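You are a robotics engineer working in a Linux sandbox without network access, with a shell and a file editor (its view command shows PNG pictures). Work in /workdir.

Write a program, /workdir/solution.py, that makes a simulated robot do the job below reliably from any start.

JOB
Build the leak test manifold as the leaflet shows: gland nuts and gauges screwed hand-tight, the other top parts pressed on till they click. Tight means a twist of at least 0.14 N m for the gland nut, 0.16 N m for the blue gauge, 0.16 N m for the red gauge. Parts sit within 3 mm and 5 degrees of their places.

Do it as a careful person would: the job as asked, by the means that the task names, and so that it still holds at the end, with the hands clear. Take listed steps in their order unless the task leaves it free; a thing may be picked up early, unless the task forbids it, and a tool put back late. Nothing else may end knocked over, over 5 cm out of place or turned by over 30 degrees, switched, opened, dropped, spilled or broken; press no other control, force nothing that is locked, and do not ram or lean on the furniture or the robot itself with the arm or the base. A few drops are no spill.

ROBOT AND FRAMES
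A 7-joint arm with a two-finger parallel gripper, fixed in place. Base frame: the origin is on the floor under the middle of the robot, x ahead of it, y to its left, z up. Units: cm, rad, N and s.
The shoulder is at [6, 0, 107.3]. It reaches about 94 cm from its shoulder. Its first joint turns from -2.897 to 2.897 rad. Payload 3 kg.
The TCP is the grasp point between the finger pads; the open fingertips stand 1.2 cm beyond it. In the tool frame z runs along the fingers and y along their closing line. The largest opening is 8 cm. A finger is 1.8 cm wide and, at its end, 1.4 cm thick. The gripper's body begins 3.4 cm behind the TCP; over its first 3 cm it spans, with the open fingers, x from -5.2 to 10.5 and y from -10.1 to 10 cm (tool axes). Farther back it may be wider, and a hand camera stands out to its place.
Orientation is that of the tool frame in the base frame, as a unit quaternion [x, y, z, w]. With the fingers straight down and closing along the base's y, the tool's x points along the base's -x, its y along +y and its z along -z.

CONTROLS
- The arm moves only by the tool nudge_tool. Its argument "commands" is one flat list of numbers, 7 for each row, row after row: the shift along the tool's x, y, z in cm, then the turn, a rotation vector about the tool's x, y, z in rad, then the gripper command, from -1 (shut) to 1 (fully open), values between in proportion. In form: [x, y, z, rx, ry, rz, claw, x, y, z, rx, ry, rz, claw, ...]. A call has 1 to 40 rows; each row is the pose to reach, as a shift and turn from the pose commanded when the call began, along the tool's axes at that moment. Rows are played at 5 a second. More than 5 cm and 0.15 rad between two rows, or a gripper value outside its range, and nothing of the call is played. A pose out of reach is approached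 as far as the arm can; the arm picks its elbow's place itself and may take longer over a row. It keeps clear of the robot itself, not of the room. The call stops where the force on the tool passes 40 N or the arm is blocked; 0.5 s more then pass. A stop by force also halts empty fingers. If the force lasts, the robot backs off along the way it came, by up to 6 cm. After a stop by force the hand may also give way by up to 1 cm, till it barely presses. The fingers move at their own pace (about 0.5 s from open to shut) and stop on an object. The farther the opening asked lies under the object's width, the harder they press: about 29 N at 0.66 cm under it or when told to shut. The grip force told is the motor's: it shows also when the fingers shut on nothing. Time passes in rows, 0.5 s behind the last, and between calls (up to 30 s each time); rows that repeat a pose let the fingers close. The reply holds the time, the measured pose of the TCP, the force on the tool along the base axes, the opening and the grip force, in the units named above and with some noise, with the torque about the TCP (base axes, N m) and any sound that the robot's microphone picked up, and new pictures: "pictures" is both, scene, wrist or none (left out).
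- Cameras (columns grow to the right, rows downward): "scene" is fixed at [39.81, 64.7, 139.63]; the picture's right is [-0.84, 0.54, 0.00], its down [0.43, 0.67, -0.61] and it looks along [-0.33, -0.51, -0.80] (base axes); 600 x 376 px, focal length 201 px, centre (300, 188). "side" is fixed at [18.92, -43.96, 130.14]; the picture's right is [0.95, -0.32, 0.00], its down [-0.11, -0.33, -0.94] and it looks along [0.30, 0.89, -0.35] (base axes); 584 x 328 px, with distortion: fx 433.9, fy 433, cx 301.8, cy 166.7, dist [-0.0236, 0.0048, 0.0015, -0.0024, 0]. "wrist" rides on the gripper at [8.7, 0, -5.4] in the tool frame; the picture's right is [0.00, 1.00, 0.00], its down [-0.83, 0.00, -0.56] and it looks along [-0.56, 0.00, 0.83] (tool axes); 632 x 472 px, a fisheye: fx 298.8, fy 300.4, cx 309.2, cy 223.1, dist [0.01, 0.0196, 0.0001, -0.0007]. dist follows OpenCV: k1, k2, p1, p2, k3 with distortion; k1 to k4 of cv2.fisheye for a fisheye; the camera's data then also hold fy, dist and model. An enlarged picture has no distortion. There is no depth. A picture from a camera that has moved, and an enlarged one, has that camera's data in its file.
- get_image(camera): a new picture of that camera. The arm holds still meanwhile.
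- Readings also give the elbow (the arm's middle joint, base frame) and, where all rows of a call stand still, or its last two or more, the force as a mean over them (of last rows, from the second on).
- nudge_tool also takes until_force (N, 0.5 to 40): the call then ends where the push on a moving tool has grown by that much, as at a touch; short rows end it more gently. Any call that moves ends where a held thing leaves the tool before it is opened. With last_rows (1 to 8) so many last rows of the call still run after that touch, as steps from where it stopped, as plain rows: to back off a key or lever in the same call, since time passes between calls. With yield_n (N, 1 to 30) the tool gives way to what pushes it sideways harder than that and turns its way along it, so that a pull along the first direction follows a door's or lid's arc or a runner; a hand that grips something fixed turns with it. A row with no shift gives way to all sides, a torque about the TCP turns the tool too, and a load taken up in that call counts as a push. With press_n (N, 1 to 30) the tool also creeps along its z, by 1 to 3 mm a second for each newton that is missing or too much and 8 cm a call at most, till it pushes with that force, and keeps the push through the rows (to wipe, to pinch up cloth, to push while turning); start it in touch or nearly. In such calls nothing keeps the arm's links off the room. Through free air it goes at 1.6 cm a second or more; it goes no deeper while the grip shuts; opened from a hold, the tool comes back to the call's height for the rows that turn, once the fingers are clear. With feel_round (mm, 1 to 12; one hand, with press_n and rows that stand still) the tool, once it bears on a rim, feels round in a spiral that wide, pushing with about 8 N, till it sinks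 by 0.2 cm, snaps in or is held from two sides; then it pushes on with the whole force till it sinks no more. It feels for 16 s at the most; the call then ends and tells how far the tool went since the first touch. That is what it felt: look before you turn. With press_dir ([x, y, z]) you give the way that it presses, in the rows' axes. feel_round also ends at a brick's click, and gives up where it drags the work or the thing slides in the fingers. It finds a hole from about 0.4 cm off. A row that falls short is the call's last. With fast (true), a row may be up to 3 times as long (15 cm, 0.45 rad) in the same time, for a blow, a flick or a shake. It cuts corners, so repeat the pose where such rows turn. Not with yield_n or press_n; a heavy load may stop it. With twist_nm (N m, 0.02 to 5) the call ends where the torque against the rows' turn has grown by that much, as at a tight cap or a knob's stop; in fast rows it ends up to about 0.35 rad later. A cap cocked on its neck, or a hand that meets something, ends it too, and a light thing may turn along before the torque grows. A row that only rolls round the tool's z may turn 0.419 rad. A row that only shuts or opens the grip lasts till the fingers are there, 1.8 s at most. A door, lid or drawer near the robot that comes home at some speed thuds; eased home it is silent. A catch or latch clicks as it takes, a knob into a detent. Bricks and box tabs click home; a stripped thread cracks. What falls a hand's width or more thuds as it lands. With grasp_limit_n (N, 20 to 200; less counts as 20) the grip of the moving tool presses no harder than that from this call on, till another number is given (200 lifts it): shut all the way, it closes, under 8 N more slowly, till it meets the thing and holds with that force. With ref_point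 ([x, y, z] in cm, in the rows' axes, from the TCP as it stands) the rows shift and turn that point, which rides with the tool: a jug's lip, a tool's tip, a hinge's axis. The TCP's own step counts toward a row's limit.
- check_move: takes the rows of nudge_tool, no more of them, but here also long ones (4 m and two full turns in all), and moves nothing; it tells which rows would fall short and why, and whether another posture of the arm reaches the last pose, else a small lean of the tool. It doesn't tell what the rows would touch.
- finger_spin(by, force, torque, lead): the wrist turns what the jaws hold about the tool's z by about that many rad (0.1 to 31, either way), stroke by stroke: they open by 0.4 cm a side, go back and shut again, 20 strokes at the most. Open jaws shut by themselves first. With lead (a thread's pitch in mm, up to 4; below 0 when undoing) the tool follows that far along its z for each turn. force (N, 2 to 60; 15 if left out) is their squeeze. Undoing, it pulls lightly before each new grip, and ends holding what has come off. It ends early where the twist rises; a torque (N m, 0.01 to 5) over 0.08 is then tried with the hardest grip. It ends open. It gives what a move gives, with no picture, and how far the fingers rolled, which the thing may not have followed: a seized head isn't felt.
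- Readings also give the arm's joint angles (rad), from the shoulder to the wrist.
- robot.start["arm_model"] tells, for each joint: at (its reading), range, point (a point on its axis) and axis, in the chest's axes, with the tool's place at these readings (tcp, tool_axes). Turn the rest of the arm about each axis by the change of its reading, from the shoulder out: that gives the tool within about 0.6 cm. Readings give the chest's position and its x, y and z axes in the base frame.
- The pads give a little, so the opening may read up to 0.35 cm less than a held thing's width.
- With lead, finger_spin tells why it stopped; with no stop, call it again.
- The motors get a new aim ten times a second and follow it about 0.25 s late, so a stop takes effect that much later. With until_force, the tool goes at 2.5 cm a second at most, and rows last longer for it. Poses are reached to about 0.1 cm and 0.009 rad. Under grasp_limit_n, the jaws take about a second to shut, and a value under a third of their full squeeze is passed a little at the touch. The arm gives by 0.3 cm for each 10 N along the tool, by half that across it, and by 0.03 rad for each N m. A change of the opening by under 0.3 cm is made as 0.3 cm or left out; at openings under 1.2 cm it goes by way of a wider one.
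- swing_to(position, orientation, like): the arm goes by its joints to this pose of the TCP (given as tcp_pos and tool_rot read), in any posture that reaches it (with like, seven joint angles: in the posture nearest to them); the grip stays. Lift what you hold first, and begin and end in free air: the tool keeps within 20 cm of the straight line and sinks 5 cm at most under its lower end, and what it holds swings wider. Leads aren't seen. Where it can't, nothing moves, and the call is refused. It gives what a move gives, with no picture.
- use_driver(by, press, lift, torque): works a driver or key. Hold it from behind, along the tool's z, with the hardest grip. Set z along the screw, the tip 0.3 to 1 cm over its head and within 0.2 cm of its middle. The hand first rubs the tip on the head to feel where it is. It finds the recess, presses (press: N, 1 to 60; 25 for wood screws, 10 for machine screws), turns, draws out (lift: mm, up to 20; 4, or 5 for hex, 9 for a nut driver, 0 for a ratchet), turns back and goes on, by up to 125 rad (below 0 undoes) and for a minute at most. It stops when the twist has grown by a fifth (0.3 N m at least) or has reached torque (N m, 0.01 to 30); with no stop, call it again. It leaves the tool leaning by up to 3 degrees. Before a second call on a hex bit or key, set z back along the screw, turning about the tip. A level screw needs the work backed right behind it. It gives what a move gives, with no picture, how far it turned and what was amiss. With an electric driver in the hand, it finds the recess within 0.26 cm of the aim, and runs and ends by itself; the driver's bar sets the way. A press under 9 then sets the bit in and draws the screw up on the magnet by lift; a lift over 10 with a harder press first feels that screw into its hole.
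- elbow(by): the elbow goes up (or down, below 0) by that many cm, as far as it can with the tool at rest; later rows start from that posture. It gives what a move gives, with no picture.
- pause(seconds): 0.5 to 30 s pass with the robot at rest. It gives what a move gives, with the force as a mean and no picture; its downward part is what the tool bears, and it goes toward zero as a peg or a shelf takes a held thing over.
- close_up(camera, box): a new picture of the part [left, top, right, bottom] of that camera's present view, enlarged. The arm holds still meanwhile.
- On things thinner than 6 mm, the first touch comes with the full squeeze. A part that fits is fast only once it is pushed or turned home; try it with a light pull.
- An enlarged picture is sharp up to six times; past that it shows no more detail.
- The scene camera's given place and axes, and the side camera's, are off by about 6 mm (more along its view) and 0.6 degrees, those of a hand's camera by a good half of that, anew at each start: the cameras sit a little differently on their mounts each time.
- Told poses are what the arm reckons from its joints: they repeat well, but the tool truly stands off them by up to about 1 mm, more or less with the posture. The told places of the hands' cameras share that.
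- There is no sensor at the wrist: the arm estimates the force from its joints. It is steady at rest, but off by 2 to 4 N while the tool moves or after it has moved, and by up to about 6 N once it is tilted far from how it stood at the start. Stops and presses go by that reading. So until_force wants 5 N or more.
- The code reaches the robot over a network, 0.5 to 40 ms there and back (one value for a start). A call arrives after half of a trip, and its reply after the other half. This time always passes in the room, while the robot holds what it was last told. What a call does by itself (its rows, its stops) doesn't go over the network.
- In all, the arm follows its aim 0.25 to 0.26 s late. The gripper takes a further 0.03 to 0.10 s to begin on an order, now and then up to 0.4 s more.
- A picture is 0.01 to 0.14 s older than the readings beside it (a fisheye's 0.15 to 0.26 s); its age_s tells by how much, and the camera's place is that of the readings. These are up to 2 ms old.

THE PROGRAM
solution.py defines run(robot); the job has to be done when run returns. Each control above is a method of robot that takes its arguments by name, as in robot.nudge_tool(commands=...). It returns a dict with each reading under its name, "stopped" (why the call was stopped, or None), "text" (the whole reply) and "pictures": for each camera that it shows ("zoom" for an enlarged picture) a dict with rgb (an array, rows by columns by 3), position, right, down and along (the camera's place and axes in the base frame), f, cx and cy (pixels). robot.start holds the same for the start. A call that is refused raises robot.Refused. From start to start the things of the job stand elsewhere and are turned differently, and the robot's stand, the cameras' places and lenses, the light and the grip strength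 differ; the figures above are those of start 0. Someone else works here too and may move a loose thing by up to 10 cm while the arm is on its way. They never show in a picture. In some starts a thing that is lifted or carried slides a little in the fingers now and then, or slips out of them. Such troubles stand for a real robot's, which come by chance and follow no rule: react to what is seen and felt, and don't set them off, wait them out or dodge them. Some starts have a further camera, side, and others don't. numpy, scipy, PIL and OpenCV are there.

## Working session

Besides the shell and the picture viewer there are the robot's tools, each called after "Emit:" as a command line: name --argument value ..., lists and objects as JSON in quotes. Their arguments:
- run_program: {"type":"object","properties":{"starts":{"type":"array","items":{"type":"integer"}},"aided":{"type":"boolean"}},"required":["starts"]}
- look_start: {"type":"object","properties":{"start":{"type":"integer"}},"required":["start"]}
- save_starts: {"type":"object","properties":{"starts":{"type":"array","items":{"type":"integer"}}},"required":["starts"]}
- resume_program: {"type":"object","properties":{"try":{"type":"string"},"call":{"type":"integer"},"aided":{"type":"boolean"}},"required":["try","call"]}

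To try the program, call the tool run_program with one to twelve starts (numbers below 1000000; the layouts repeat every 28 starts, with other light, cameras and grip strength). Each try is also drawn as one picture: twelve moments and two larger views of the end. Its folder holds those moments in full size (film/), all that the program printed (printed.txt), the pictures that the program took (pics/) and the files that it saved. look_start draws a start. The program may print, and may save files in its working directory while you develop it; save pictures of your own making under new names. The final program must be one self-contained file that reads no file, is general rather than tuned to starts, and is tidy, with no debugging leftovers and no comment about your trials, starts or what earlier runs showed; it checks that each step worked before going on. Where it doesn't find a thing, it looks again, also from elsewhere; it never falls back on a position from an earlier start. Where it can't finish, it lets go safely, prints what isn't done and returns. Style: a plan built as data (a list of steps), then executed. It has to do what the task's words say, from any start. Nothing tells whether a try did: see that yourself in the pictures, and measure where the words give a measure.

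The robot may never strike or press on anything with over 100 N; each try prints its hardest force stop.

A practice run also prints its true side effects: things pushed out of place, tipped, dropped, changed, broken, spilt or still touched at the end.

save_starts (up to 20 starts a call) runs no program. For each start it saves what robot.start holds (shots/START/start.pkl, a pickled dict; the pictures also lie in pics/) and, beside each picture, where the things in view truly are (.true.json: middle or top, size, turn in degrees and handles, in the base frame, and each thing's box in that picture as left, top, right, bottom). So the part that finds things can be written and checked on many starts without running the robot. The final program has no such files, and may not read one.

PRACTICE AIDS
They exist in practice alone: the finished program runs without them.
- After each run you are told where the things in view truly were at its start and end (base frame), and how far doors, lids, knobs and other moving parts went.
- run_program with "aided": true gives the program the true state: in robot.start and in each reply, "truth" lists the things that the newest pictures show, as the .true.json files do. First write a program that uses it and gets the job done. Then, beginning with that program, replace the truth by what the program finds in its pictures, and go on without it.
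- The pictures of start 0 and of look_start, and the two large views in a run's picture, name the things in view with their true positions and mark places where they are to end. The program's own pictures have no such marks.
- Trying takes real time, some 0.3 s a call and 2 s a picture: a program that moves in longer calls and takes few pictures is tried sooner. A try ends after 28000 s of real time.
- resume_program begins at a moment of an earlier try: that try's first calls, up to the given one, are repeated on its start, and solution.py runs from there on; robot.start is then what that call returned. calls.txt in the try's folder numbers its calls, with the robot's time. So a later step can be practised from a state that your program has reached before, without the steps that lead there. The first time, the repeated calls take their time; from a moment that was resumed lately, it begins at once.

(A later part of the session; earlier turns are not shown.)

```bash
cd /workdir && cat dev/p2_find.py dev/p3_room.py dev/p4_fit.py
```

```text
def sample(image, pixels):
    """An image's values at an array of pixel positions."""
    flat = np.clip(pixels.reshape(-1, 2), -9, 9999).astype(np.float32)
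    padded = np.resize(flat, (len(flat) // 1024 + 1, 1024, 2))
    values = cv2.remap(image, padded, None, cv2.INTER_LINEAR, borderMode=cv2.BORDER_REPLICATE)
    return values.reshape(-1, *image.shape[2:])[:len(flat)].reshape(pixels.shape[:-1] + image.shape[2:])


def band(value, low, high, soft):
    """1 between low and high, fading to 0 over soft."""
    return np.clip(np.minimum(value - low, high - value) / soft + 1.0, 0.0, 1.0)


def colour_classes(rgb):
    """How much each pixel looks like each material."""
    hue, sat, val = np.moveaxis(cv2.cvtColor(rgb.astype(np.float32) / 255, cv2.COLOR_RGB2HSV), -1, 0)
    hue = np.where(hue > 300, hue - 360, hue)
    return dict(mat=band(hue, 2, 28, 8) * band(sat, 0.22, 0.6, 0.1) * band(val, 0.1, 0.55, 0.1),
                wood=band(hue, 22, 42, 6) * band(sat, 0.28, 0.62, 0.1) * band(val, 0.6, 1, 0.12),
                blue=band(hue, 195, 235, 15) * band(sat, 0.6, 1, 0.2) * band(val, 0.1, 1, 0.05),
                plain=band(sat, 0, 0.2, 0.12))


def ground_grid(centre, half, step, height):
    ticks = np.arange(-half, half + step / 2, step)
    x, y = np.meshgrid(centre[0] + ticks, centre[1] + ticks, indexing="ij")
    return np.stack([x, y, np.full_like(x, height)], -1)


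def box_kernel(half, yaw, step, size):
    grid = ground_grid((0, 0), size, step, 0) @ turn([0, 0, yaw])
    return (band(grid[..., 0], -half[0], half[0], step) * band(grid[..., 1], -half[1], half[1], step)).astype(np.float32)


def spot_manifold(views, centre, half, step):
    """The place that looks most like a grey block with a blue foot on the brown mat: score, place, yaw."""
    grid = ground_grid(centre, half, step, BENCH + 2.0)
    maps = []
    for view in views:
        seen = view.sees(grid)
        classes = colour_classes(sample(view.rgb, view.project(grid)))
        maps.append({name: (value * seen).astype(np.float32) for name, value in classes.items()})
    best = (-np.inf, None, None)
    for yaw in np.arange(0, np.pi, step / 12):
        inner, foot, outer = (box_kernel(h, yaw, step, 24) for h in ((11.5, 3.5), (15.5, 7.0), (21.0, 11.0)))
        inner, foot, outer = (k / k.sum() for k in (inner, foot - inner, outer - foot))
        score = 0.0
        for m in maps:
            plate, blue, mat = (cv2.filter2D(image, -1, kernel, borderType=cv2.BORDER_CONSTANT) for image, kernel in (
                (m["plain"] + m["blue"] / 2 - m["mat"] - m["wood"], inner), (m["blue"], foot), (m["mat"], outer)))
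            score = score + np.maximum(plate, 0) * np.sqrt(np.clip(blue, 0, 0.25)) * np.maximum(mat, 0)
        at = np.unravel_index(score.argmax(), score.shape)
        best = max(best, (score[at], grid[at], yaw), key=lambda found: found[0])
    return best


class Solid:
    """A box with three half sizes, or a cylinder round its third axis with two."""

    def __init__(self, centre, axes, half):
        self.centre, self.axes, self.half = np.asarray(centre, float), axes, np.asarray(half, float)
        self.extent = np.abs(axes) @ self.half[[0, -2, -1]]

    def skin(self, margin=0.0):
        """Points on the solid's edges, grown by a margin."""
        half = self.half + margin
        if len(half) == 2:
            points = np.vstack([circle(UP * side * half[1], half[0], 16)[:, 0] for side in (-1, 1)])
        else:
            points = lattice(*np.c_[-half, half], 6.0)
        return self.centre + points @ self.axes.T

    def inside(self, points):
        """How far points are within a level box's outline, seen from above."""
        return (self.half[:2] - np.abs((points - self.centre) @ self.axes)[..., :2]).min(-1)

    def gap(self, points):
        q = np.abs((points - self.centre) @ self.axes)
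        if len(self.half) == 2:
            q = np.stack([np.hypot(q[..., 0], q[..., 1]), q[..., 2]], -1)
        q = q - self.half
        return np.linalg.norm(np.maximum(q, 0), axis=-1) + np.minimum(q.max(-1), 0)


def gap_to(solids, points, cap=3.0):
    """Each point's distance to the nearest solid, counted up to cap."""
    flat = points.reshape(-1, 3)
    gaps = np.full(len(flat), cap)
    x, y, z = np.ascontiguousarray(flat.T)
    firsts, lasts = (np.array([solid.centre + way * (solid.extent + cap) for solid in solids]) for way in (-1, 1))
    for k in np.flatnonzero(np.all((firsts < [x.max(), y.max(), z.max()]) & (lasts > [x.min(), y.min(), z.min()]), 1)):
        first, last = firsts[k], lasts[k]
        near = np.flatnonzero((z < last[2]) & (x > first[0]) & (x < last[0]) & (y > first[1]) & (y < last[1]))
        if len(near):
            gaps[near] = np.minimum(gaps[near], solids[k].gap(flat[near]))
    return gaps.reshape(points.shape[:-1])


def lattice(xs, ys, zs, step):
    """Points on the faces of a box."""
    ticks = [np.linspace(a, b, int(np.ceil(abs(b - a) / step)) + 1) for a, b in (xs, ys, zs)]
    points = np.stack(np.meshgrid(*ticks), -1).reshape(-1, 3)
    return points[np.any(np.isclose(points, points.min(0)) | np.isclose(points, points.max(0)), axis=1)]


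HAND_BODY = np.vstack([lattice((-2.2, 2.2), (-10.2, 10.2), (-3.4, -3.4), 0.9),
                       lattice((-2.8, 2.8), (-10.2, 10.2), (-10.5, -6.0), 2.8),
                       lattice((-5.2, -2.9), (-3.0, 3.0), (-4.7, -4.7), 1.2),
                       lattice((-5.2, -5.2), (-3.0, 3.0), (-8.5, -6.0), 1.5),
                       lattice((-1.3, 1.3), (-1.4, 1.4), (-1.2, 1.2), 1.4) @ turn([0, 0.59, 0]) + [9.6, 0, -6.7],
                       lattice((4.0, 7.0), (-1.4, 1.4), (-6.5, -6.5), 1.5)])
FINGER = np.vstack([lattice((-0.9, 0.9), (0.0, 1.4), (0.0, TIP), 0.6),
                    lattice((-0.9, 0.9), (0.0, 1.6), (-0.7, -0.7), 0.9),
                    lattice((-1.0, 1.0), (0.3, 2.1), (-1.5, -1.5), 1.0),
                    lattice((-1.1, 1.1), (0.8, 2.6), (-2.4, -2.4), 1.1)])
HAND_CORNERS = np.array([(-5.2, 3.0, -4.7), (2.2, 10.2, -3.4), (-2.2, 10.2, -3.4), (9.85, 1.4, -5.0), (11.35, 1.4, -7.0)])


def fingers(opening):
    """Points on the fingers, for one opening or for several."""
    one = FINGER + np.multiply.outer(opening, [[0.0, 0.5, 0.0]])
    return np.concatenate([one, one * [1, -1, 1]], -2)


def placed(points, positions, axes):
    """Points of the tool frame at each of some poses."""
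    return positions[:, None] + points @ np.swapaxes(axes, 1, 2)


def circle(centre, radius, count=32):
    """A level circle as pairs of close points, which give its place and direction."""
    angles = np.linspace(0, 2 * np.pi, count, endpoint=False)[:, None] + [0.0, 0.01]
    return np.asarray(centre, float) + radius * np.stack([np.cos(angles), np.sin(angles), 0 * angles], -1)


def outline(corners, count=24):
    """A polygon's sides as pairs of close points."""
    corners = np.asarray(corners, float)
    along = (np.linspace(0.08, 0.92, count)[:, None] + [0.0, 0.001])[..., None]
    return np.concatenate([a + along * (b - a) for a, b in zip(corners, np.roll(corners, 1, 0))])


def rectangle(u, v, height=0.0):
    return np.array([[-u, -v, height], [u, -v, height], [u, v, height], [-u, v, height]])


def edge_strength(view, blur):
    slopes = [cv2.Sobel(np.log(view.shade), -1, dx, 1 - dx, scale=0.125) for dx in (0, 1)]
    return cv2.GaussianBlur(np.minimum(np.linalg.norm(np.dstack(slopes), axis=-1) / 0.15, 1.0), (0, 0), blur)


def find_edges(view, curve, reach):
    """For each point of a curve the nearest strong edge across it: pixel, normal and weight."""
    pixels = view.project(curve)
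    normals = unit(pixels[:, 1] - pixels[:, 0])[:, ::-1] * [1, -1]
    steps = np.arange(-reach - 1, reach + 1.01, 0.5)
    profile = sample(view.shade, pixels[:, :1] + steps[:, None] * normals[:, None])
    slope = np.linalg.norm((profile[:, 2:] - profile[:, :-2]) / profile.mean(1, keepdims=True), axis=-1)
    peaks = slope[:, 1:-1] * (slope[:, 1:-1] >= np.maximum(slope[:, 2:], slope[:, :-2]))
    best = (np.sqrt(peaks) * np.exp(-0.5 * (steps[2:-2] / reach) ** 2)).argmax(1)
    rows = np.arange(len(best))
    before, top, after = (slope[rows, best + k] for k in range(3))
    shift = steps[2:-2][best] + 0.25 * np.clip((after - before) / (2 * top - before - after + 1e-9), -1, 1)
    weight = np.clip(peaks[rows, best] / 0.1 - 0.2, 0, 1) * view.sees(curve[:, 0], reach)
    return pixels[:, 0] + shift[:, None] * normals, normals, weight


def edge_misses(view, curve, edges):
    pixels, normals, weight = edges
    return dot(view.project(curve[:, 0]) - pixels, normals) * weight


def edge_support(view, curve, within=1.0):
    """The share of a curve that lies on edges of the picture."""
    edges = find_edges(view, curve, 3 * within)
    return np.mean(edges[2] * (np.abs(edge_misses(view, curve, (*edges[:2], 1.0))) < within))


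def solve(misses, guess, scale):
    return least_squares(misses, guess, loss="cauchy", f_scale=scale, x_scale="jac", max_nfev=12).x


def search_frame(views, tests, frame, spans, step):
    """The frame nearby in which the tests' points fall on the highest values of their images."""
    length = max(np.abs(points).max() for _, points in tests)
    shifts = lattice((-spans[0], spans[0]), (-spans[1], spans[1]), (0, 0), step) @ frame.axes.T
    best = (-np.inf, frame)
    for change in np.linspace(-spans[2], spans[2], 2 * int(np.ceil(spans[2] * length / step / 2)) + 1):
        turned = frame.moved([0, 0, change])
        score = 0.0
        for images, points in tests:
            spread = shifts[:, None] + turned.at(points)
            for view, image in zip(views, images):
                score = score + (sample(image, view.project(spread)) * view.sees(spread)).mean(1) / len(views)
        best = max(best, (score.max(), Frame(frame.place + shifts[score.argmax()], turned.yaw)), key=lambda b: b[0])
    return best


def fit_frame(views, curve, frame, reaches):
    for reach in reaches:
        edges = [find_edges(view, frame.at(curve), reach) for view in views]
        frame = frame.moved(solve(lambda change: np.concatenate([
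            edge_misses(view, frame.moved(change).at(curve), found) for view, found in zip(views, edges)]),
            np.zeros(3), max(0.5, reach / 5)))
    return frame


VALVES = [(-9.0, -2.8, 0.75), (0.0, -2.8, 0.75), (9.0, -2.8, 0.75)]
VENT_PORT, STRAINER_PORT = (4.5, -2.8, 0.0), (0.0, 2.8, 0.5)
GAUGE_PORTS = [(-5.8, 2.8, 0.0), (5.8, 2.8, 0.0)]
NIPPLES = [(-11.3, 2.8, 1.5), (11.3, 2.8, 1.5)]
MANIFOLD_EDGES = np.concatenate(
    [circle(at, radius) for at in VALVES for radius in (0.78, 1.03)] + [circle(at, 0.65) for at in GAUGE_PORTS]
    + [circle(STRAINER_PORT, 0.99), circle(STRAINER_PORT, 1.2), circle(VENT_PORT, 0.5)]
    + [circle(NIPPLES[0], 0.53), circle(NIPPLES[1], 0.67), outline(rectangle(13.07, 5.2))])


def match_manifold(view, frame, span):
    """The manifold's frame as this picture shows it, and how well it fits."""
    pixel = view.pixel(frame.place)
    tests = [([edge_strength(view, 0.12 / pixel)], MANIFOLD_EDGES[::4, 0])]
    frame = max((search_frame([view], tests, Frame([*frame.place[:2], PLATE + rise], frame.yaw),
                              (span, span, span / 20), 0.25) for rise in span * np.array([-0.3, 0, 0.3])),
                key=lambda found: found[0])[1]
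    frame = fit_frame([view], MANIFOLD_EDGES, frame, np.maximum(np.array([0.2, 0.12, 0.1]) / pixel, 1.5))
    return edge_support(view, frame.at(MANIFOLD_EDGES), max(0.06 / pixel, 0.7)), frame


def calibrate(views, frame):
    """The hand camera's mount and the manifold's frame that agree with all these pictures."""
    def misses(x):
        for view in views:
            view.set_mount(x[:6])
        curve = frame.moved(x[6:]).at(MANIFOLD_EDGES)
        return np.concatenate([edge_misses(view, curve, found) for view, found in zip(views, edges)]
                              + [x[:3], 50 * x[3:6]])

    x = np.zeros(9)
    for span in (2.0, 1.0, 0.5, 0, 0, 0):
        frames = [match_manifold(view, frame.moved(x[6:]), span)[1] if span else frame.moved(x[6:]) for view in views]
        edges = [find_edges(view, own.at(MANIFOLD_EDGES), 3 if span else 2) for view, own in zip(views, frames)]
        x = solve(misses, x, max(0.5, 3 * span))
        misses(x)
    return x[:6], frame.moved(x[6:])


RACK = (3.5, 10.5, 1.6)
MAT_HALF = (30.0, 16.0, MAT - BENCH)
LEAFLET = (21.0, 29.7)
LEAFLET_LEAN = turn([np.pi / 2 - 0.49, 0.0, 0.0])


def stands_out(view, colour):
    """How much each pixel looks white or like the mat, less how much it looks like the others or the bench."""
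    classes = colour_classes(view.rgb)
    classes["white"] = classes["plain"] * band(view.rgb.max(-1), 120, 255, 50)
    return (2 * classes[colour] - classes["white"] - classes["wood"] - classes["mat"]).astype(np.float32)


def find_flat(views, colour, border, frame, spans):
    """Where a flat thing of this colour is; border(margin) is its outline, grown by the margin."""
    images = [stands_out(view, colour) for view in views]
    for step, spans in ((1.2, spans), (0.4, (1.6, 1.6, 0.1)), (0.15, (0.9, 0.9, 0.02))):
        tests = [(images, border(-0.2 - step / 2)[::2, 0]), ([-image for image in images], border(0.3 + step)[::2, 0])]
        frame = search_frame(views, tests, frame, spans, step)[1]
    return fit_frame(views, border(0.0), frame, (2, 2))


def find_slab(views, colour, half, frame):
    """The solid of a flat box that lies near this frame."""
    def top(margin):
        return outline(rectangle(half[0] + margin, half[1] + margin, half[2]))

    frame = find_flat(views, colour, top, frame, (8, 10, 0.3))
    return Solid(frame.place, frame.axes, half)


def find_leaflet(views, manifold):
    def foot(margin):
        sides = outline(rectangle(LEAFLET[0] + margin, 3.0 + margin) + [0, 3.0, 0])
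        return sides[sides[:, 0, 1] < 5.9 + margin] @ LEAFLET_LEAN.T

    frame = find_flat(views, "white", foot, Frame([*manifold.at([0, 20, 0])[:2], BENCH], manifold.yaw), (16, 11, 0.4))
    sheet = frame.axes @ LEAFLET_LEAN
    return Solid(frame.place + sheet @ [0, LEAFLET[1] / 2, -2.0], sheet, (LEAFLET[0] + 1, LEAFLET[1] / 2, 2.0))
```

```bash
cd /workdir && cat dev/p5_parts.py dev/p6_see.py dev/p7_bench.py
```

```text
class Kind:
    """A part's shape: its outline from the middle of its foot to the middle of its top.

    Each entry is (radius, height, material of the piece that ends there); hexagonal pieces have "hex" added.
    The waists are the stretches that the fingers may take: (from height, to height, radius).
    """

    def __init__(self, name, key, entries, waists, tilts=(0, 90, 180)):
        self.name, self.key, self.waists, self.tilts = name, key, waists, np.radians(tilts)
        self.profile = np.array([(0.0, 0.0)] + [entry[:2] for entry in entries])
        self.materials = [entry[2] for entry in entries]
        hexagonal = np.array([len(entry) > 3 for entry in entries])
        self.hexagonal = np.r_[hexagonal, False] | np.r_[False, hexagonal]
        self.radius, self.height = self.profile.max(0)
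        self.size = np.hypot(self.radius, self.height / 2)
        angles = np.linspace(0, 2 * np.pi, 36, endpoint=False)[:, None] + [0.0, 0.01]
        radii = self.profile[:, :1, None] / np.where(self.hexagonal[:, None, None], np.cos(wrap(angles, np.pi / 3)), 1)
        heights = self.profile[:, 1:, None] - self.height / 2 + 0 * radii
        self.rims = np.stack([radii * np.cos(angles), radii * np.sin(angles), heights], -1)

    def rest_height(self, tilt):
        """How high the middle is when the part rests with this tilt."""
        radii, heights = self.profile.T
        return np.max(radii * abs(np.sin(tilt)) - (heights - self.height / 2) * np.cos(tilt))


def gauge(colour):
    return Kind(colour + " gauge", colour, [
        (0.6, 0, "brass"), (0.6, 0.9, "brass side"), (0.7, 0.9, "brass"), (0.7, 1.9, "brass side"), (2.3, 1.9, colour),
        (2.6, 2.2, colour), (2.6, 4.25, colour), (2.5, 4.36, colour), (2.22, 4.36, colour), (2.2, 4.2, colour),
        (0, 4.2, "white")], [(2.2, 4.25, 2.6)], (0, 46, 90, 180))


def coupler(colour, radius):
    return Kind(colour + " coupler", colour, [
        (radius - 0.55, 0, "hole"), (radius, 0, "steel side"), (radius, 1.6, "steel side"), (radius - 0.04, 1.6, "steel side"),
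        (radius - 0.04, 3.65, colour), (radius - 0.3, 3.9, colour), (0.53, 3.9, colour), (0.53, 4.6, "brass side"),
        (0, 4.6, "brass")], [(0.0, 3.65, radius)], (0, 90))


def handwheel(colour):
    return Kind(colour + " handwheel", colour, [
        (0.42, 0, "hole"), (0.85, 0, colour), (0.85, 0.8, colour), (1.7, 0.8, colour), (1.7, 1.8, colour),
        (1.5, 1.98, colour), (0.47, 1.98, colour), (0, 2.0, "steel")], [(0.8, 1.8, 1.75)], (0, 45, 90, 180))


SEAT = Kind("valve seat", "white", [
    (0.3, 0, "hole"), (0.7, 0, "white"), (0.7, 1.2, "white side"), (0.3, 1.2, "white"), (0, 1.2, "hole")],
    [(0.0, 1.2, 0.7)], (0, 90))
SPINDLE = Kind("valve spindle", "steel", [
    (0.7, 0, "steel"), (0.7, 0.6, "steel side"), (0.7, 0.85, "black"), (0.7, 1.4, "steel side"), (0.39, 1.4, "steel"),
    (0.39, 3.3, "steel side"), (0.29, 3.4, "steel"), (0, 3.4, "steel")],
    [(1.4, 3.3, 0.39), (0.0, 1.4, 0.7)], (0, 97))
NUT = Kind("gland nut", "brass", [
    (0.9, 0, "hole"), (1.3, 0, "brass"), (1.3, 1.4, "brass side", "hex"), (0.45, 1.4, "brass"), (0, 1.4, "hole")],
    [(0.0, 1.4, 1.45)])
STRAINER = Kind("gauze strainer", "brass", [
    (0.9, 0, "brass"), (0.9, 2.05, "gauze"), (0.9, 2.2, "brass side"), (0.72, 2.2, "brass"), (0, 2.2, "inside")],
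    [(0.0, 2.2, 0.9)])
VENT = Kind("safety vent", "green", [
    (0.45, 0, "brass"), (0.45, 0.9, "brass side"), (0.75, 0.9, "brass side"), (0.75, 1.75, "brass side", "hex"),
    (0.73, 1.75, "brass side"), (0.73, 3.55, "green"), (0.58, 3.7, "green"), (0, 3.7, "green")], [(0.9, 3.55, 0.8)])
RING = Kind("sight ring", "black", [
    (1.25, 0, "hole"), (1.62, 0, "black"), (1.62, 1.4, "black"), (0.95, 1.4, "black"), (0, 1.4, "glass")],
    [(0.0, 1.4, 1.62)])
GAUGES = [gauge("blue"), gauge("red")]
COUPLERS = [coupler("blue", 1.2), coupler("red", 1.35)]
HANDWHEELS = [handwheel("blue"), handwheel("yellow"), handwheel("red")]
KINDS = [SEAT, SPINDLE, NUT, STRAINER, VENT, RING, *GAUGES, *COUPLERS, *HANDWHEELS]


class Part:
    """A part with its middle and its axes, of which the third runs from foot to top."""

    def __init__(self, kind, centre, axes, quality=0.0):
        self.kind, self.centre, self.axes, self.quality = kind, np.asarray(centre, float), axes, quality

    @property
    def tilt(self):
        return angle_between(self.axes[:, 2], UP)

    def at(self, points):
        return self.centre + points @ self.axes.T

    def moved(self, shift, rotation=(0, 0, 0)):
        return Part(self.kind, self.centre + shift, turn(rotation) @ self.axes, self.quality)

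    def carried(self, position, axes):
        """A part given in the tool frame, with the tool at this pose."""
        return Part(self.kind, position + axes @ self.centre, axes @ self.axes, self.quality)

    def in_tool(self, position, axes):
        return self.carried(-position @ axes, axes.T)

    @cached_property
    def solids(self):
        kind = self.kind
        radii = np.linalg.norm(kind.rims[..., 0, :2], axis=-1).max(1)
        heights = kind.profile[:, 1] - kind.height / 2
        return [Solid(self.at(UP * (heights[k] + heights[k + 1]) / 2), self.axes,
                      (max(radii[k:k + 2]), abs(heights[k + 1] - heights[k]) / 2))
                for k in range(len(radii) - 1) if heights[k + 1] > heights[k] + 0.05]

    def paint(self, view, corner, shape):
        """A picture of which piece of the outline (from 1 on) is seen at each pixel."""
        rims = np.round((view.project(self.at(self.kind.rims[:, :, 0])) - corner) * 16).astype(np.int32)
        level = (view.origin - self.centre) @ self.axes[:, 2] + self.kind.height / 2
        below = self.kind.profile[:-1, 1] + self.kind.profile[1:, 1] < 2 * level
        canvas = np.zeros(shape, np.uint8)
        for k in [*np.flatnonzero(below), *np.flatnonzero(~below)[::-1]]:
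            cv2.fillConvexPoly(canvas, cv2.convexHull(rims[k:k + 2].reshape(-1, 2)), int(k) + 1, shift=4)
        return canvas

    def edges(self, view, hidden=None):
        """The rims and outlines that the picture should show, in the part's own frame."""
        rims = self.kind.rims
        eye = (view.origin - self.centre) @ self.axes
        sideways = (rims[:, :, 0, :2] @ [-eye[1], eye[0]]) / (eye[:2] @ eye[:2] - rims[:, :, 0, :2] @ eye[:2] + 1e-6)
        curves, owners = [rims[1:-1].reshape(-1, 2, 3)], [np.repeat(np.arange(1, len(rims) - 1), 36)]
        for k in np.flatnonzero(np.diff(self.kind.profile[:, 1]) > 0.2):
            if np.hypot(*eye[:2]) > 1.5 * self.kind.radius:
                for side in (sideways[k].argmin(), sideways[k].argmax()):
                    count = int(np.linalg.norm(rims[k + 1, side, 0] - rims[k, side, 0]) * 8) + 1
                    curves.append(outline(rims[k:k + 2, side, 0], count)[:count])
                    owners.append(np.full(count, k + 0.5))
        curve, owners = np.concatenate(curves), np.concatenate(owners)
        pixels = view.project(self.at(curve))
        across = 1.5 * unit(pixels[:, 1] - pixels[:, 0])[:, ::-1] * [1, -1]
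        pieces = self.paint(view, 0, view.rgb.shape[:2])
        one, other = (sample(pieces, np.round(pixels[:, 0] + way * across)) for way in (-1, 1))
        seen = (one != other) & (np.minimum(np.abs(one - 0.5 - owners), np.abs(other - 0.5 - owners)) < 0.6)
        if hidden is not None:
            seen &= sample(hidden.astype(np.uint8), pixels[:, 0]) == 0
        return curve[seen & view.sees(self.at(curve[:, 0]), 3)]


def fit_part(view, part, hidden, loose, reaches):
    """The part moved onto the picture's edges; loose tells how freely it may shift and turn on each axis."""
    pixel, change = view.pixel(part.centre), np.zeros(6)
    for reach in np.maximum(np.array(reaches) / pixel, 1.5):
        curve = part.moved(change[:3], change[3:]).edges(view, hidden)
        if len(curve) < 12:
            break
        edges = find_edges(view, part.moved(change[:3], change[3:]).at(curve), reach)
        scale = max(0.5, reach / 4)
        change = solve(lambda x: np.r_[edge_misses(view, part.moved(x[:3], x[3:]).at(curve), edges) / scale,
                                       np.tile(0.5 * x / loose, 8)], change, 1.0)
    return part.moved(change[:3], change[3:])


def part_support(view, part, hidden, within):
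    curve = part.edges(view, hidden)
    return edge_support(view, part.at(curve), max(within / view.pixel(part.centre), 0.6)) if len(curve) > 12 else 0.0


# The looks of each material: usual redness, blueness and brightness, then the spread of each.
LOOKS = {
    "mat": [(0.30, -0.19, 4.1, 0.03, 0.03, 0.18), (0.27, -0.16, 3.7, 0.04, 0.04, 0.25)],
    "wood": [(0.19, -0.32, 5.05, 0.03, 0.055, 0.16), (0.24, -0.46, 4.65, 0.035, 0.08, 0.25),
             (0.09, -0.22, 5.4, 0.06, 0.08, 0.15)],
    "white": [(0.0, -0.03, 5.35, 0.025, 0.03, 0.22)],
    "white side": [(0.06, -0.07, 4.55, 0.05, 0.035, 0.32)],
    "steel": [(-0.01, 0.01, 4.95, 0.03, 0.03, 0.4)],
    "steel side": [(0.01, 0.0, 4.7, 0.04, 0.035, 0.42), (0.2, -0.13, 3.8, 0.09, 0.07, 0.4)],
    "brass": [(0.11, -0.39, 4.9, 0.04, 0.07, 0.32), (0.01, -0.17, 5.55, 0.03, 0.1, 0.16)],
    "brass side": [(0.37, -0.45, 3.5, 0.08, 0.16, 0.3), (0.14, -0.45, 4.5, 0.06, 0.12, 0.45)],
    "gauze": [(0.18, -0.17, 3.7, 0.06, 0.06, 0.25)],
    "hole": [(0.2, -0.22, 3.1, 0.11, 0.2, 0.5), (0.02, -0.06, 4.2, 0.04, 0.04, 0.45)],
    "inside": [(0.16, -0.45, 3.8, 0.05, 0.12, 0.6)],
    "black": [(0.08, -0.07, 3.6, 0.045, 0.035, 0.45), (0.23, -0.14, 3.25, 0.06, 0.04, 0.3)],
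    "glass": [(0.09, -0.06, 3.95, 0.04, 0.035, 0.28)],
    "blue": [(-0.46, 0.56, 4.5, 0.17, 0.13, 0.38)],
    "red": [(1.25, 0.0, 4.3, 0.3, 0.08, 0.4)],
    "yellow": [(0.2, -1.25, 4.75, 0.06, 0.32, 0.33)],
    "green": [(-0.72, -0.55, 4.2, 0.2, 0.12, 0.38)]}
# These may mirror or show what lies round them, so another colour counts little against them.
UNSURE = {"steel side", "brass side", "gauze", "hole", "inside", "glass"}


def tones(rgb):
    """Redness, blueness and brightness of each pixel, with the light's cast and the exposure taken out."""
    logs = np.log(rgb.astype(np.float32) + 8)
    values = np.stack([logs[..., 0] - logs[..., 1], logs[..., 2] - logs[..., 1], logs.mean(-1)], -1)
    classes = colour_classes(rgb)
    casts = np.concatenate([values[classes[name] > 0.8] - LOOKS[name][0][:3] for name in ("mat", "wood")])
    return values - (np.median(casts, 0) if len(casts) > 0.02 * values[..., 0].size else 0.0)


def likeness(values, material):
    """The log of how likely these tones are for the material."""
    return np.max([-np.log(look[3:]).sum() - 4.5 * np.log1p((((values - look[:3]) / look[3:]) ** 2).sum(-1) / 6)
                   for look in LOOKS[material]], 0)


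def cover(view, solids, margin=0.0):
    """The pixels that show any of these solids."""
    canvas = np.zeros(view.rgb.shape[:2], np.uint8)
    for solid in solids:
        points = solid.skin(margin)
        points = points[(points - view.origin) @ view.axes[:, 2] > 1.0]
        if len(points):
            cv2.fillConvexPoly(canvas, cv2.convexHull(np.round(view.project(points)).astype(np.int32)), 1)
    return canvas > 0


def ground_under(view):
    """The point of the mat's level that each pixel of an enlarged picture looks at."""
    pic = view.picture
    rows, columns = np.indices(view.rgb.shape[:2])
    rays = np.stack([(columns - pic["cx"]) / pic["f"], (rows - pic["cy"]) / pic.get("fy", pic["f"]), 0 * rows + 1], -1)
    rays = rays @ view.axes.T
    return view.origin + rays * (MAT - view.origin[2]) / np.minimum(rays[..., 2:], -0.05)


def crop(image, corner, size):
    return cv2.warpAffine(image, np.c_[np.eye(2), -corner], (size, size), flags=cv2.INTER_NEAREST)


class Evidence:
    """How much each pixel of a picture speaks for each material rather than for what lies behind it."""

    def __init__(self, view, coarse, backgrounds, blind, rest):
        self.sharp, self.view, self.rest = view, coarse, rest
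        self.hidden = cv2.resize(blind.astype(np.uint8), view.rgb.shape[1::-1], interpolation=cv2.INTER_NEAREST)
        values = tones(coarse.rgb)
        odds = {name: likeness(values, name) for name in LOOKS}
        behind = np.max([np.where(where, odds[name], -np.inf) for name, where in backgrounds], 0)
        rival = np.maximum(behind, np.max(list(odds.values()), 0) - 3.0)
        self.maps = {name: (np.maximum(odds[name] - rival, -0.8 if name in UNSURE else -2.5) * ~blind).astype(np.float32)
                     for name in LOOKS}

    def shows(self, part):
        """The share of a part that nothing hides."""
        return 1.0 - self.hidden[cover(self.sharp, part.solids)].mean()

    def explain(self, part):
        """Takes a known part's pixels out of the evidence."""
        rest = ~cover(self.view, part.solids, 0.15)
        for image in self.maps.values():
            image *= rest

    def match(self, part, reach):
        """Where the part fits best within reach: the weight of evidence, its share of the most, and the pixel."""
        pixel = self.view.pixel(part.centre)
        half, reach = int(1.35 * part.kind.size / pixel) + 2, int(reach / pixel) + 1
        middle = self.view.project(part.centre)
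        corner = np.round(middle) - half
        pieces = part.paint(self.view, corner, (2 * half + 1,) * 2)
        materials = np.array([""] + part.kind.materials)
        score = 0.0
        for name in sorted(set(part.kind.materials)):
            window = crop(self.maps[name], corner - reach, 2 * (half + reach) + 1)
            score = score + cv2.matchTemplate(window, (materials == name).astype(np.float32)[pieces], cv2.TM_CCORR)
        best = np.unravel_index(score.argmax(), score.shape)
        return score[best] * pixel ** 2, score[best] / (3.0 * max(np.count_nonzero(pieces), 1)), middle + best[::-1] - reach

    def best(self, parts, reach, ways=LEVEL):
        """The weight of evidence for the likeliest of these poses, and the part moved to where it fits."""
        weight, quality, pixel, part = max(((*self.match(part, reach), part) for part in parts), key=lambda m: m[0])
        return weight, Part(part.kind, self.view.slide(part.centre, pixel, ways), part.axes, quality)

    def resting(self, kind, tilt, place, reach):
        """The same for a part that rests with this tilt near this place."""
        part = Part(kind, place + UP * kind.rest_height(tilt), turn([0.0, tilt, 0.0]))
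        leaning = abs(np.sin(tilt)) > 0.1
        part = self.best([part.moved(0.0, UP * yaw) for yaw in np.arange(16 if leaning else 1) * np.pi / 8], reach)[1]
        ray = part.centre - self.view.origin
        part = part.moved(ray * (self.rest(part) - part.centre[2]) / ray[2])
        return self.best([part.moved(0.0, UP * yaw) for yaw in (np.linspace(-0.2, 0.2, 7) if leaning else [0.0])], 0.5)

    def refine(self, part, loose, reaches):
        """The part fitted to the edges, and the share of its edges that the picture bears out."""
        spins = np.arange(8) * np.pi / 24 if part.kind.hexagonal.any() else [0.0]
        part = max((part.moved(0.0, spin * part.axes[:, 2]) for spin in spins),
                   key=lambda spun: part_support(self.sharp, spun, self.hidden, reaches[0] / 1.5))
        part = fit_part(self.sharp, part, self.hidden, loose, reaches)
        return part_support(self.sharp, part, self.hidden, reaches[-1] / 2), part

    def identify(self, kinds, place, reach, loose=0.02):
        """The likeliest part of these kinds that rests near this place, with how well it fits."""
        guesses = [self.resting(kind, tilt, place, reach or kind.size) for kind in kinds for tilt in kind.tilts]
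        guesses.sort(key=lambda guess: -guess[0])
        rated = []
        for weight, part in guesses[:4]:
            if weight >= min(guesses[0][0], 0.55 * guesses[0][0]):
                support, part = self.refine(part, np.array([0.3, 0.3, 0.02, loose, loose, 0.3]), (0.15, 0.09))
                part.quality = np.sqrt(max(part.quality, 0.0) * support)
                rated.append((weight * (0.15 + support) * (1.0 if part.tilt < 2.0 else 0.75), part))
        return max(rated, key=lambda guess: guess[0])[1]

    def find_parts(self, kinds):
        """All that looks like one of these kinds of part."""
        ground, found = ground_under(self.view), []
        pixel = self.view.pixel(ground[tuple(np.array(ground.shape[:2]) // 2)])
        untried = np.ones(ground.shape[:2], np.uint8)
        for _ in range(40):
            keys = {key: cv2.GaussianBlur(np.maximum(self.maps[key], 0), (0, 0), 0.3 / pixel)
                    for key in {kind.key for kind in kinds}}
            interest = np.max(list(keys.values()), 0) * untried
            spot = np.array(np.unravel_index(interest.argmax(), interest.shape)[::-1])
            if interest.max() < 0.4:
                break
            cv2.circle(untried, spot.tolist(), int(0.9 / pixel), 0, -1)
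            near = int(2.0 / pixel)
            likely = [kind for kind in kinds if crop(keys[kind.key], spot - near, 2 * near).max() > 0.3]
            part = self.identify(likely, self.view.slide(ground[spot[1], spot[0]] + UP, spot, LEVEL) - UP, None)
            if part.quality > 0.15:
                found.append(part)
                self.explain(part)
        return found


FREE_ROWS = 280


class Bench:
    """What is known of the workplace: the fixed things, the loose parts and the parts already fitted."""

    def __init__(self, manifold):
        """At first all is taken as covered, and higher behind the manifold."""
        self.manifold, self.loose, self.fitted = manifold, [], []
        self.ground = [Solid(self.at(0, 0, BENCH - 50), manifold.axes, (200, 200, 50))]
        self.fixed = [self.box(0, 0, (200, 200), BENCH + 10), self.box(0, 44, (200, 28), BENCH + 27)]

    def furnish(self, manifold, views):
        """Finds the mat, the rack, the leaflet and the bench's edge; what lies farther off is kept clear of."""
        self.manifold = manifold
        self.mat = find_slab(views, "mat", MAT_HALF, Frame(self.at(0, -6, BENCH), manifold.yaw))
        self.rack = find_slab(views, "white", RACK, Frame(self.at(26, 0), manifold.yaw))
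        self.leaflet = find_leaflet(views, manifold)
        self.block, self.foot = self.box(0, 0, (13.1, 5.2), PLATE), self.box(0, 0, (15.5, 5.8), MAT + 1.0)
        self.ground.append(self.mat)
        bosses = [(at, 1.03) for at in VALVES] + [(at, 0.67) for at in NIPPLES] + [(STRAINER_PORT, 1.2)]
        self.bosses = [Solid(manifold.at([u, v, 0.0]), manifold.axes, (radius, top)) for (u, v, top), radius in bosses]
        bolts = [self.box(u, v, (0.6, 0.6), MAT + 1.5) for u, v, _ in rectangle(14.3, 4.7)]
        unknown = [self.box(72, 0, (30, 60), BENCH + 14), self.box(0, 50, (100, 30), BENCH + 10),
                   self.box(74, 44, (30, 30), BENCH + 27)]
        self.fixed = [self.block, self.foot, self.rack, self.leaflet, *self.bosses, *bolts, *unknown]
        grid, votes = ground_grid(manifold.place, 55.0, 0.3, MAT), 0.0
        for view in views:
            pixels = view.project(grid)
            classes = colour_classes(sample(view.rgb, pixels))
            seen = view.sees(grid) & (pixels[..., 1] < FREE_ROWS)
            votes = votes + seen * (np.minimum(classes["mat"] + classes["wood"], 1.0) - 0.5)
        labels = ndimage.label(ndimage.binary_opening(ndimage.binary_closing(votes > 0, iterations=2)))[0]
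        top = grid[labels == np.bincount(labels[labels > 0], minlength=1).argmax()]
        self.sides = ConvexHull(np.vstack([top, self.mat.skin(1.0)])[:, :2]).equations

    def at(self, u, v, height=MAT):
        return self.manifold.at([u, v, height - PLATE])

    def area(self, u, v, half_u, half_v):
        return self.at(u, v) + rectangle(half_u, half_v) @ self.manifold.axes.T

    def box(self, u, v, half, top):
        """A solid from just within the bench up, along the manifold's axes."""
        height = top - BENCH + 0.1
        return Solid(self.at(u, v, top - height / 2), self.manifold.axes, (*half, height / 2))

    def inland(self, points):
        """How far the points are from the bench's edge."""
        return -(points[..., :2] @ self.sides[:, :2].T + self.sides[:, 2]).max(-1)

    def things(self, but=None):
        """The solids of all that stands on the bench."""
        return self.fixed + [solid for part in self.loose + self.fitted if part is not but for solid in part.solids]

    def rest(self, part):
        """The height of a part's middle when it rests where it is; the rack has holes for the gauges' stems."""
        level = MAT if self.mat.inside(part.centre) > -0.2 else BENCH
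        if self.rack.inside(part.centre) > 0:
            level = MAT + (0.7 if part.kind in GAUGES and part.tilt < 0.3 else RACK[2])
        return level + part.kind.rest_height(part.tilt)

    def evidence(self, view):
        pixel = view.pixel(ground_under(view.shrunk(0.0)).mean((0, 1)))
        sharp, coarse = (view.shrunk(pixel * detail) for detail in (45, 10))
        ground = ground_under(coarse)
        inside, rack = self.mat.inside(ground), cover(coarse, [self.rack], 0.2)
        known = [self.block, self.foot, self.leaflet] + [solid for part in self.fitted for solid in part.solids]
        blind = cover(coarse, known, 0.2) | (self.inland(ground) < 0.4)
        blind |= View(view.picture["lens"], view.mount).project(ground)[..., 1] > FREE_ROWS
        backgrounds = [("mat", inside > -1.0), ("wood", inside < 0.7)]
        backgrounds += [(name, rack) for name in ("white", "white side", "hole")]
        return Evidence(sharp, coarse, backgrounds, blind, self.rest)

    def update(self, view, kinds):
        """Takes in what a picture shows of the loose parts; gives the parts found in it."""
        evidence = self.evidence(view)

        def in_sight(part):
            return view.sees(part.centre, 0.9 * part.kind.size / view.pixel(part.centre)) and evidence.shows(part) > 0.5

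        found = [part for part in evidence.find_parts(kinds) if in_sight(part)]
        for part in self.loose:
            part.quality *= 0.35 if in_sight(part) else 1.0
        kept = []
        for part in sorted(self.loose + found, key=lambda part: -part.quality):
            apart = all(np.hypot(*(part.centre - other.centre)[:2]) > 0.8 * (part.kind.radius + other.kind.radius)
                        for other in kept)
            kept += [part] * bool(apart and part.quality > 0.1)
        self.loose = kept
        return [part for part in found if part in kept]
```

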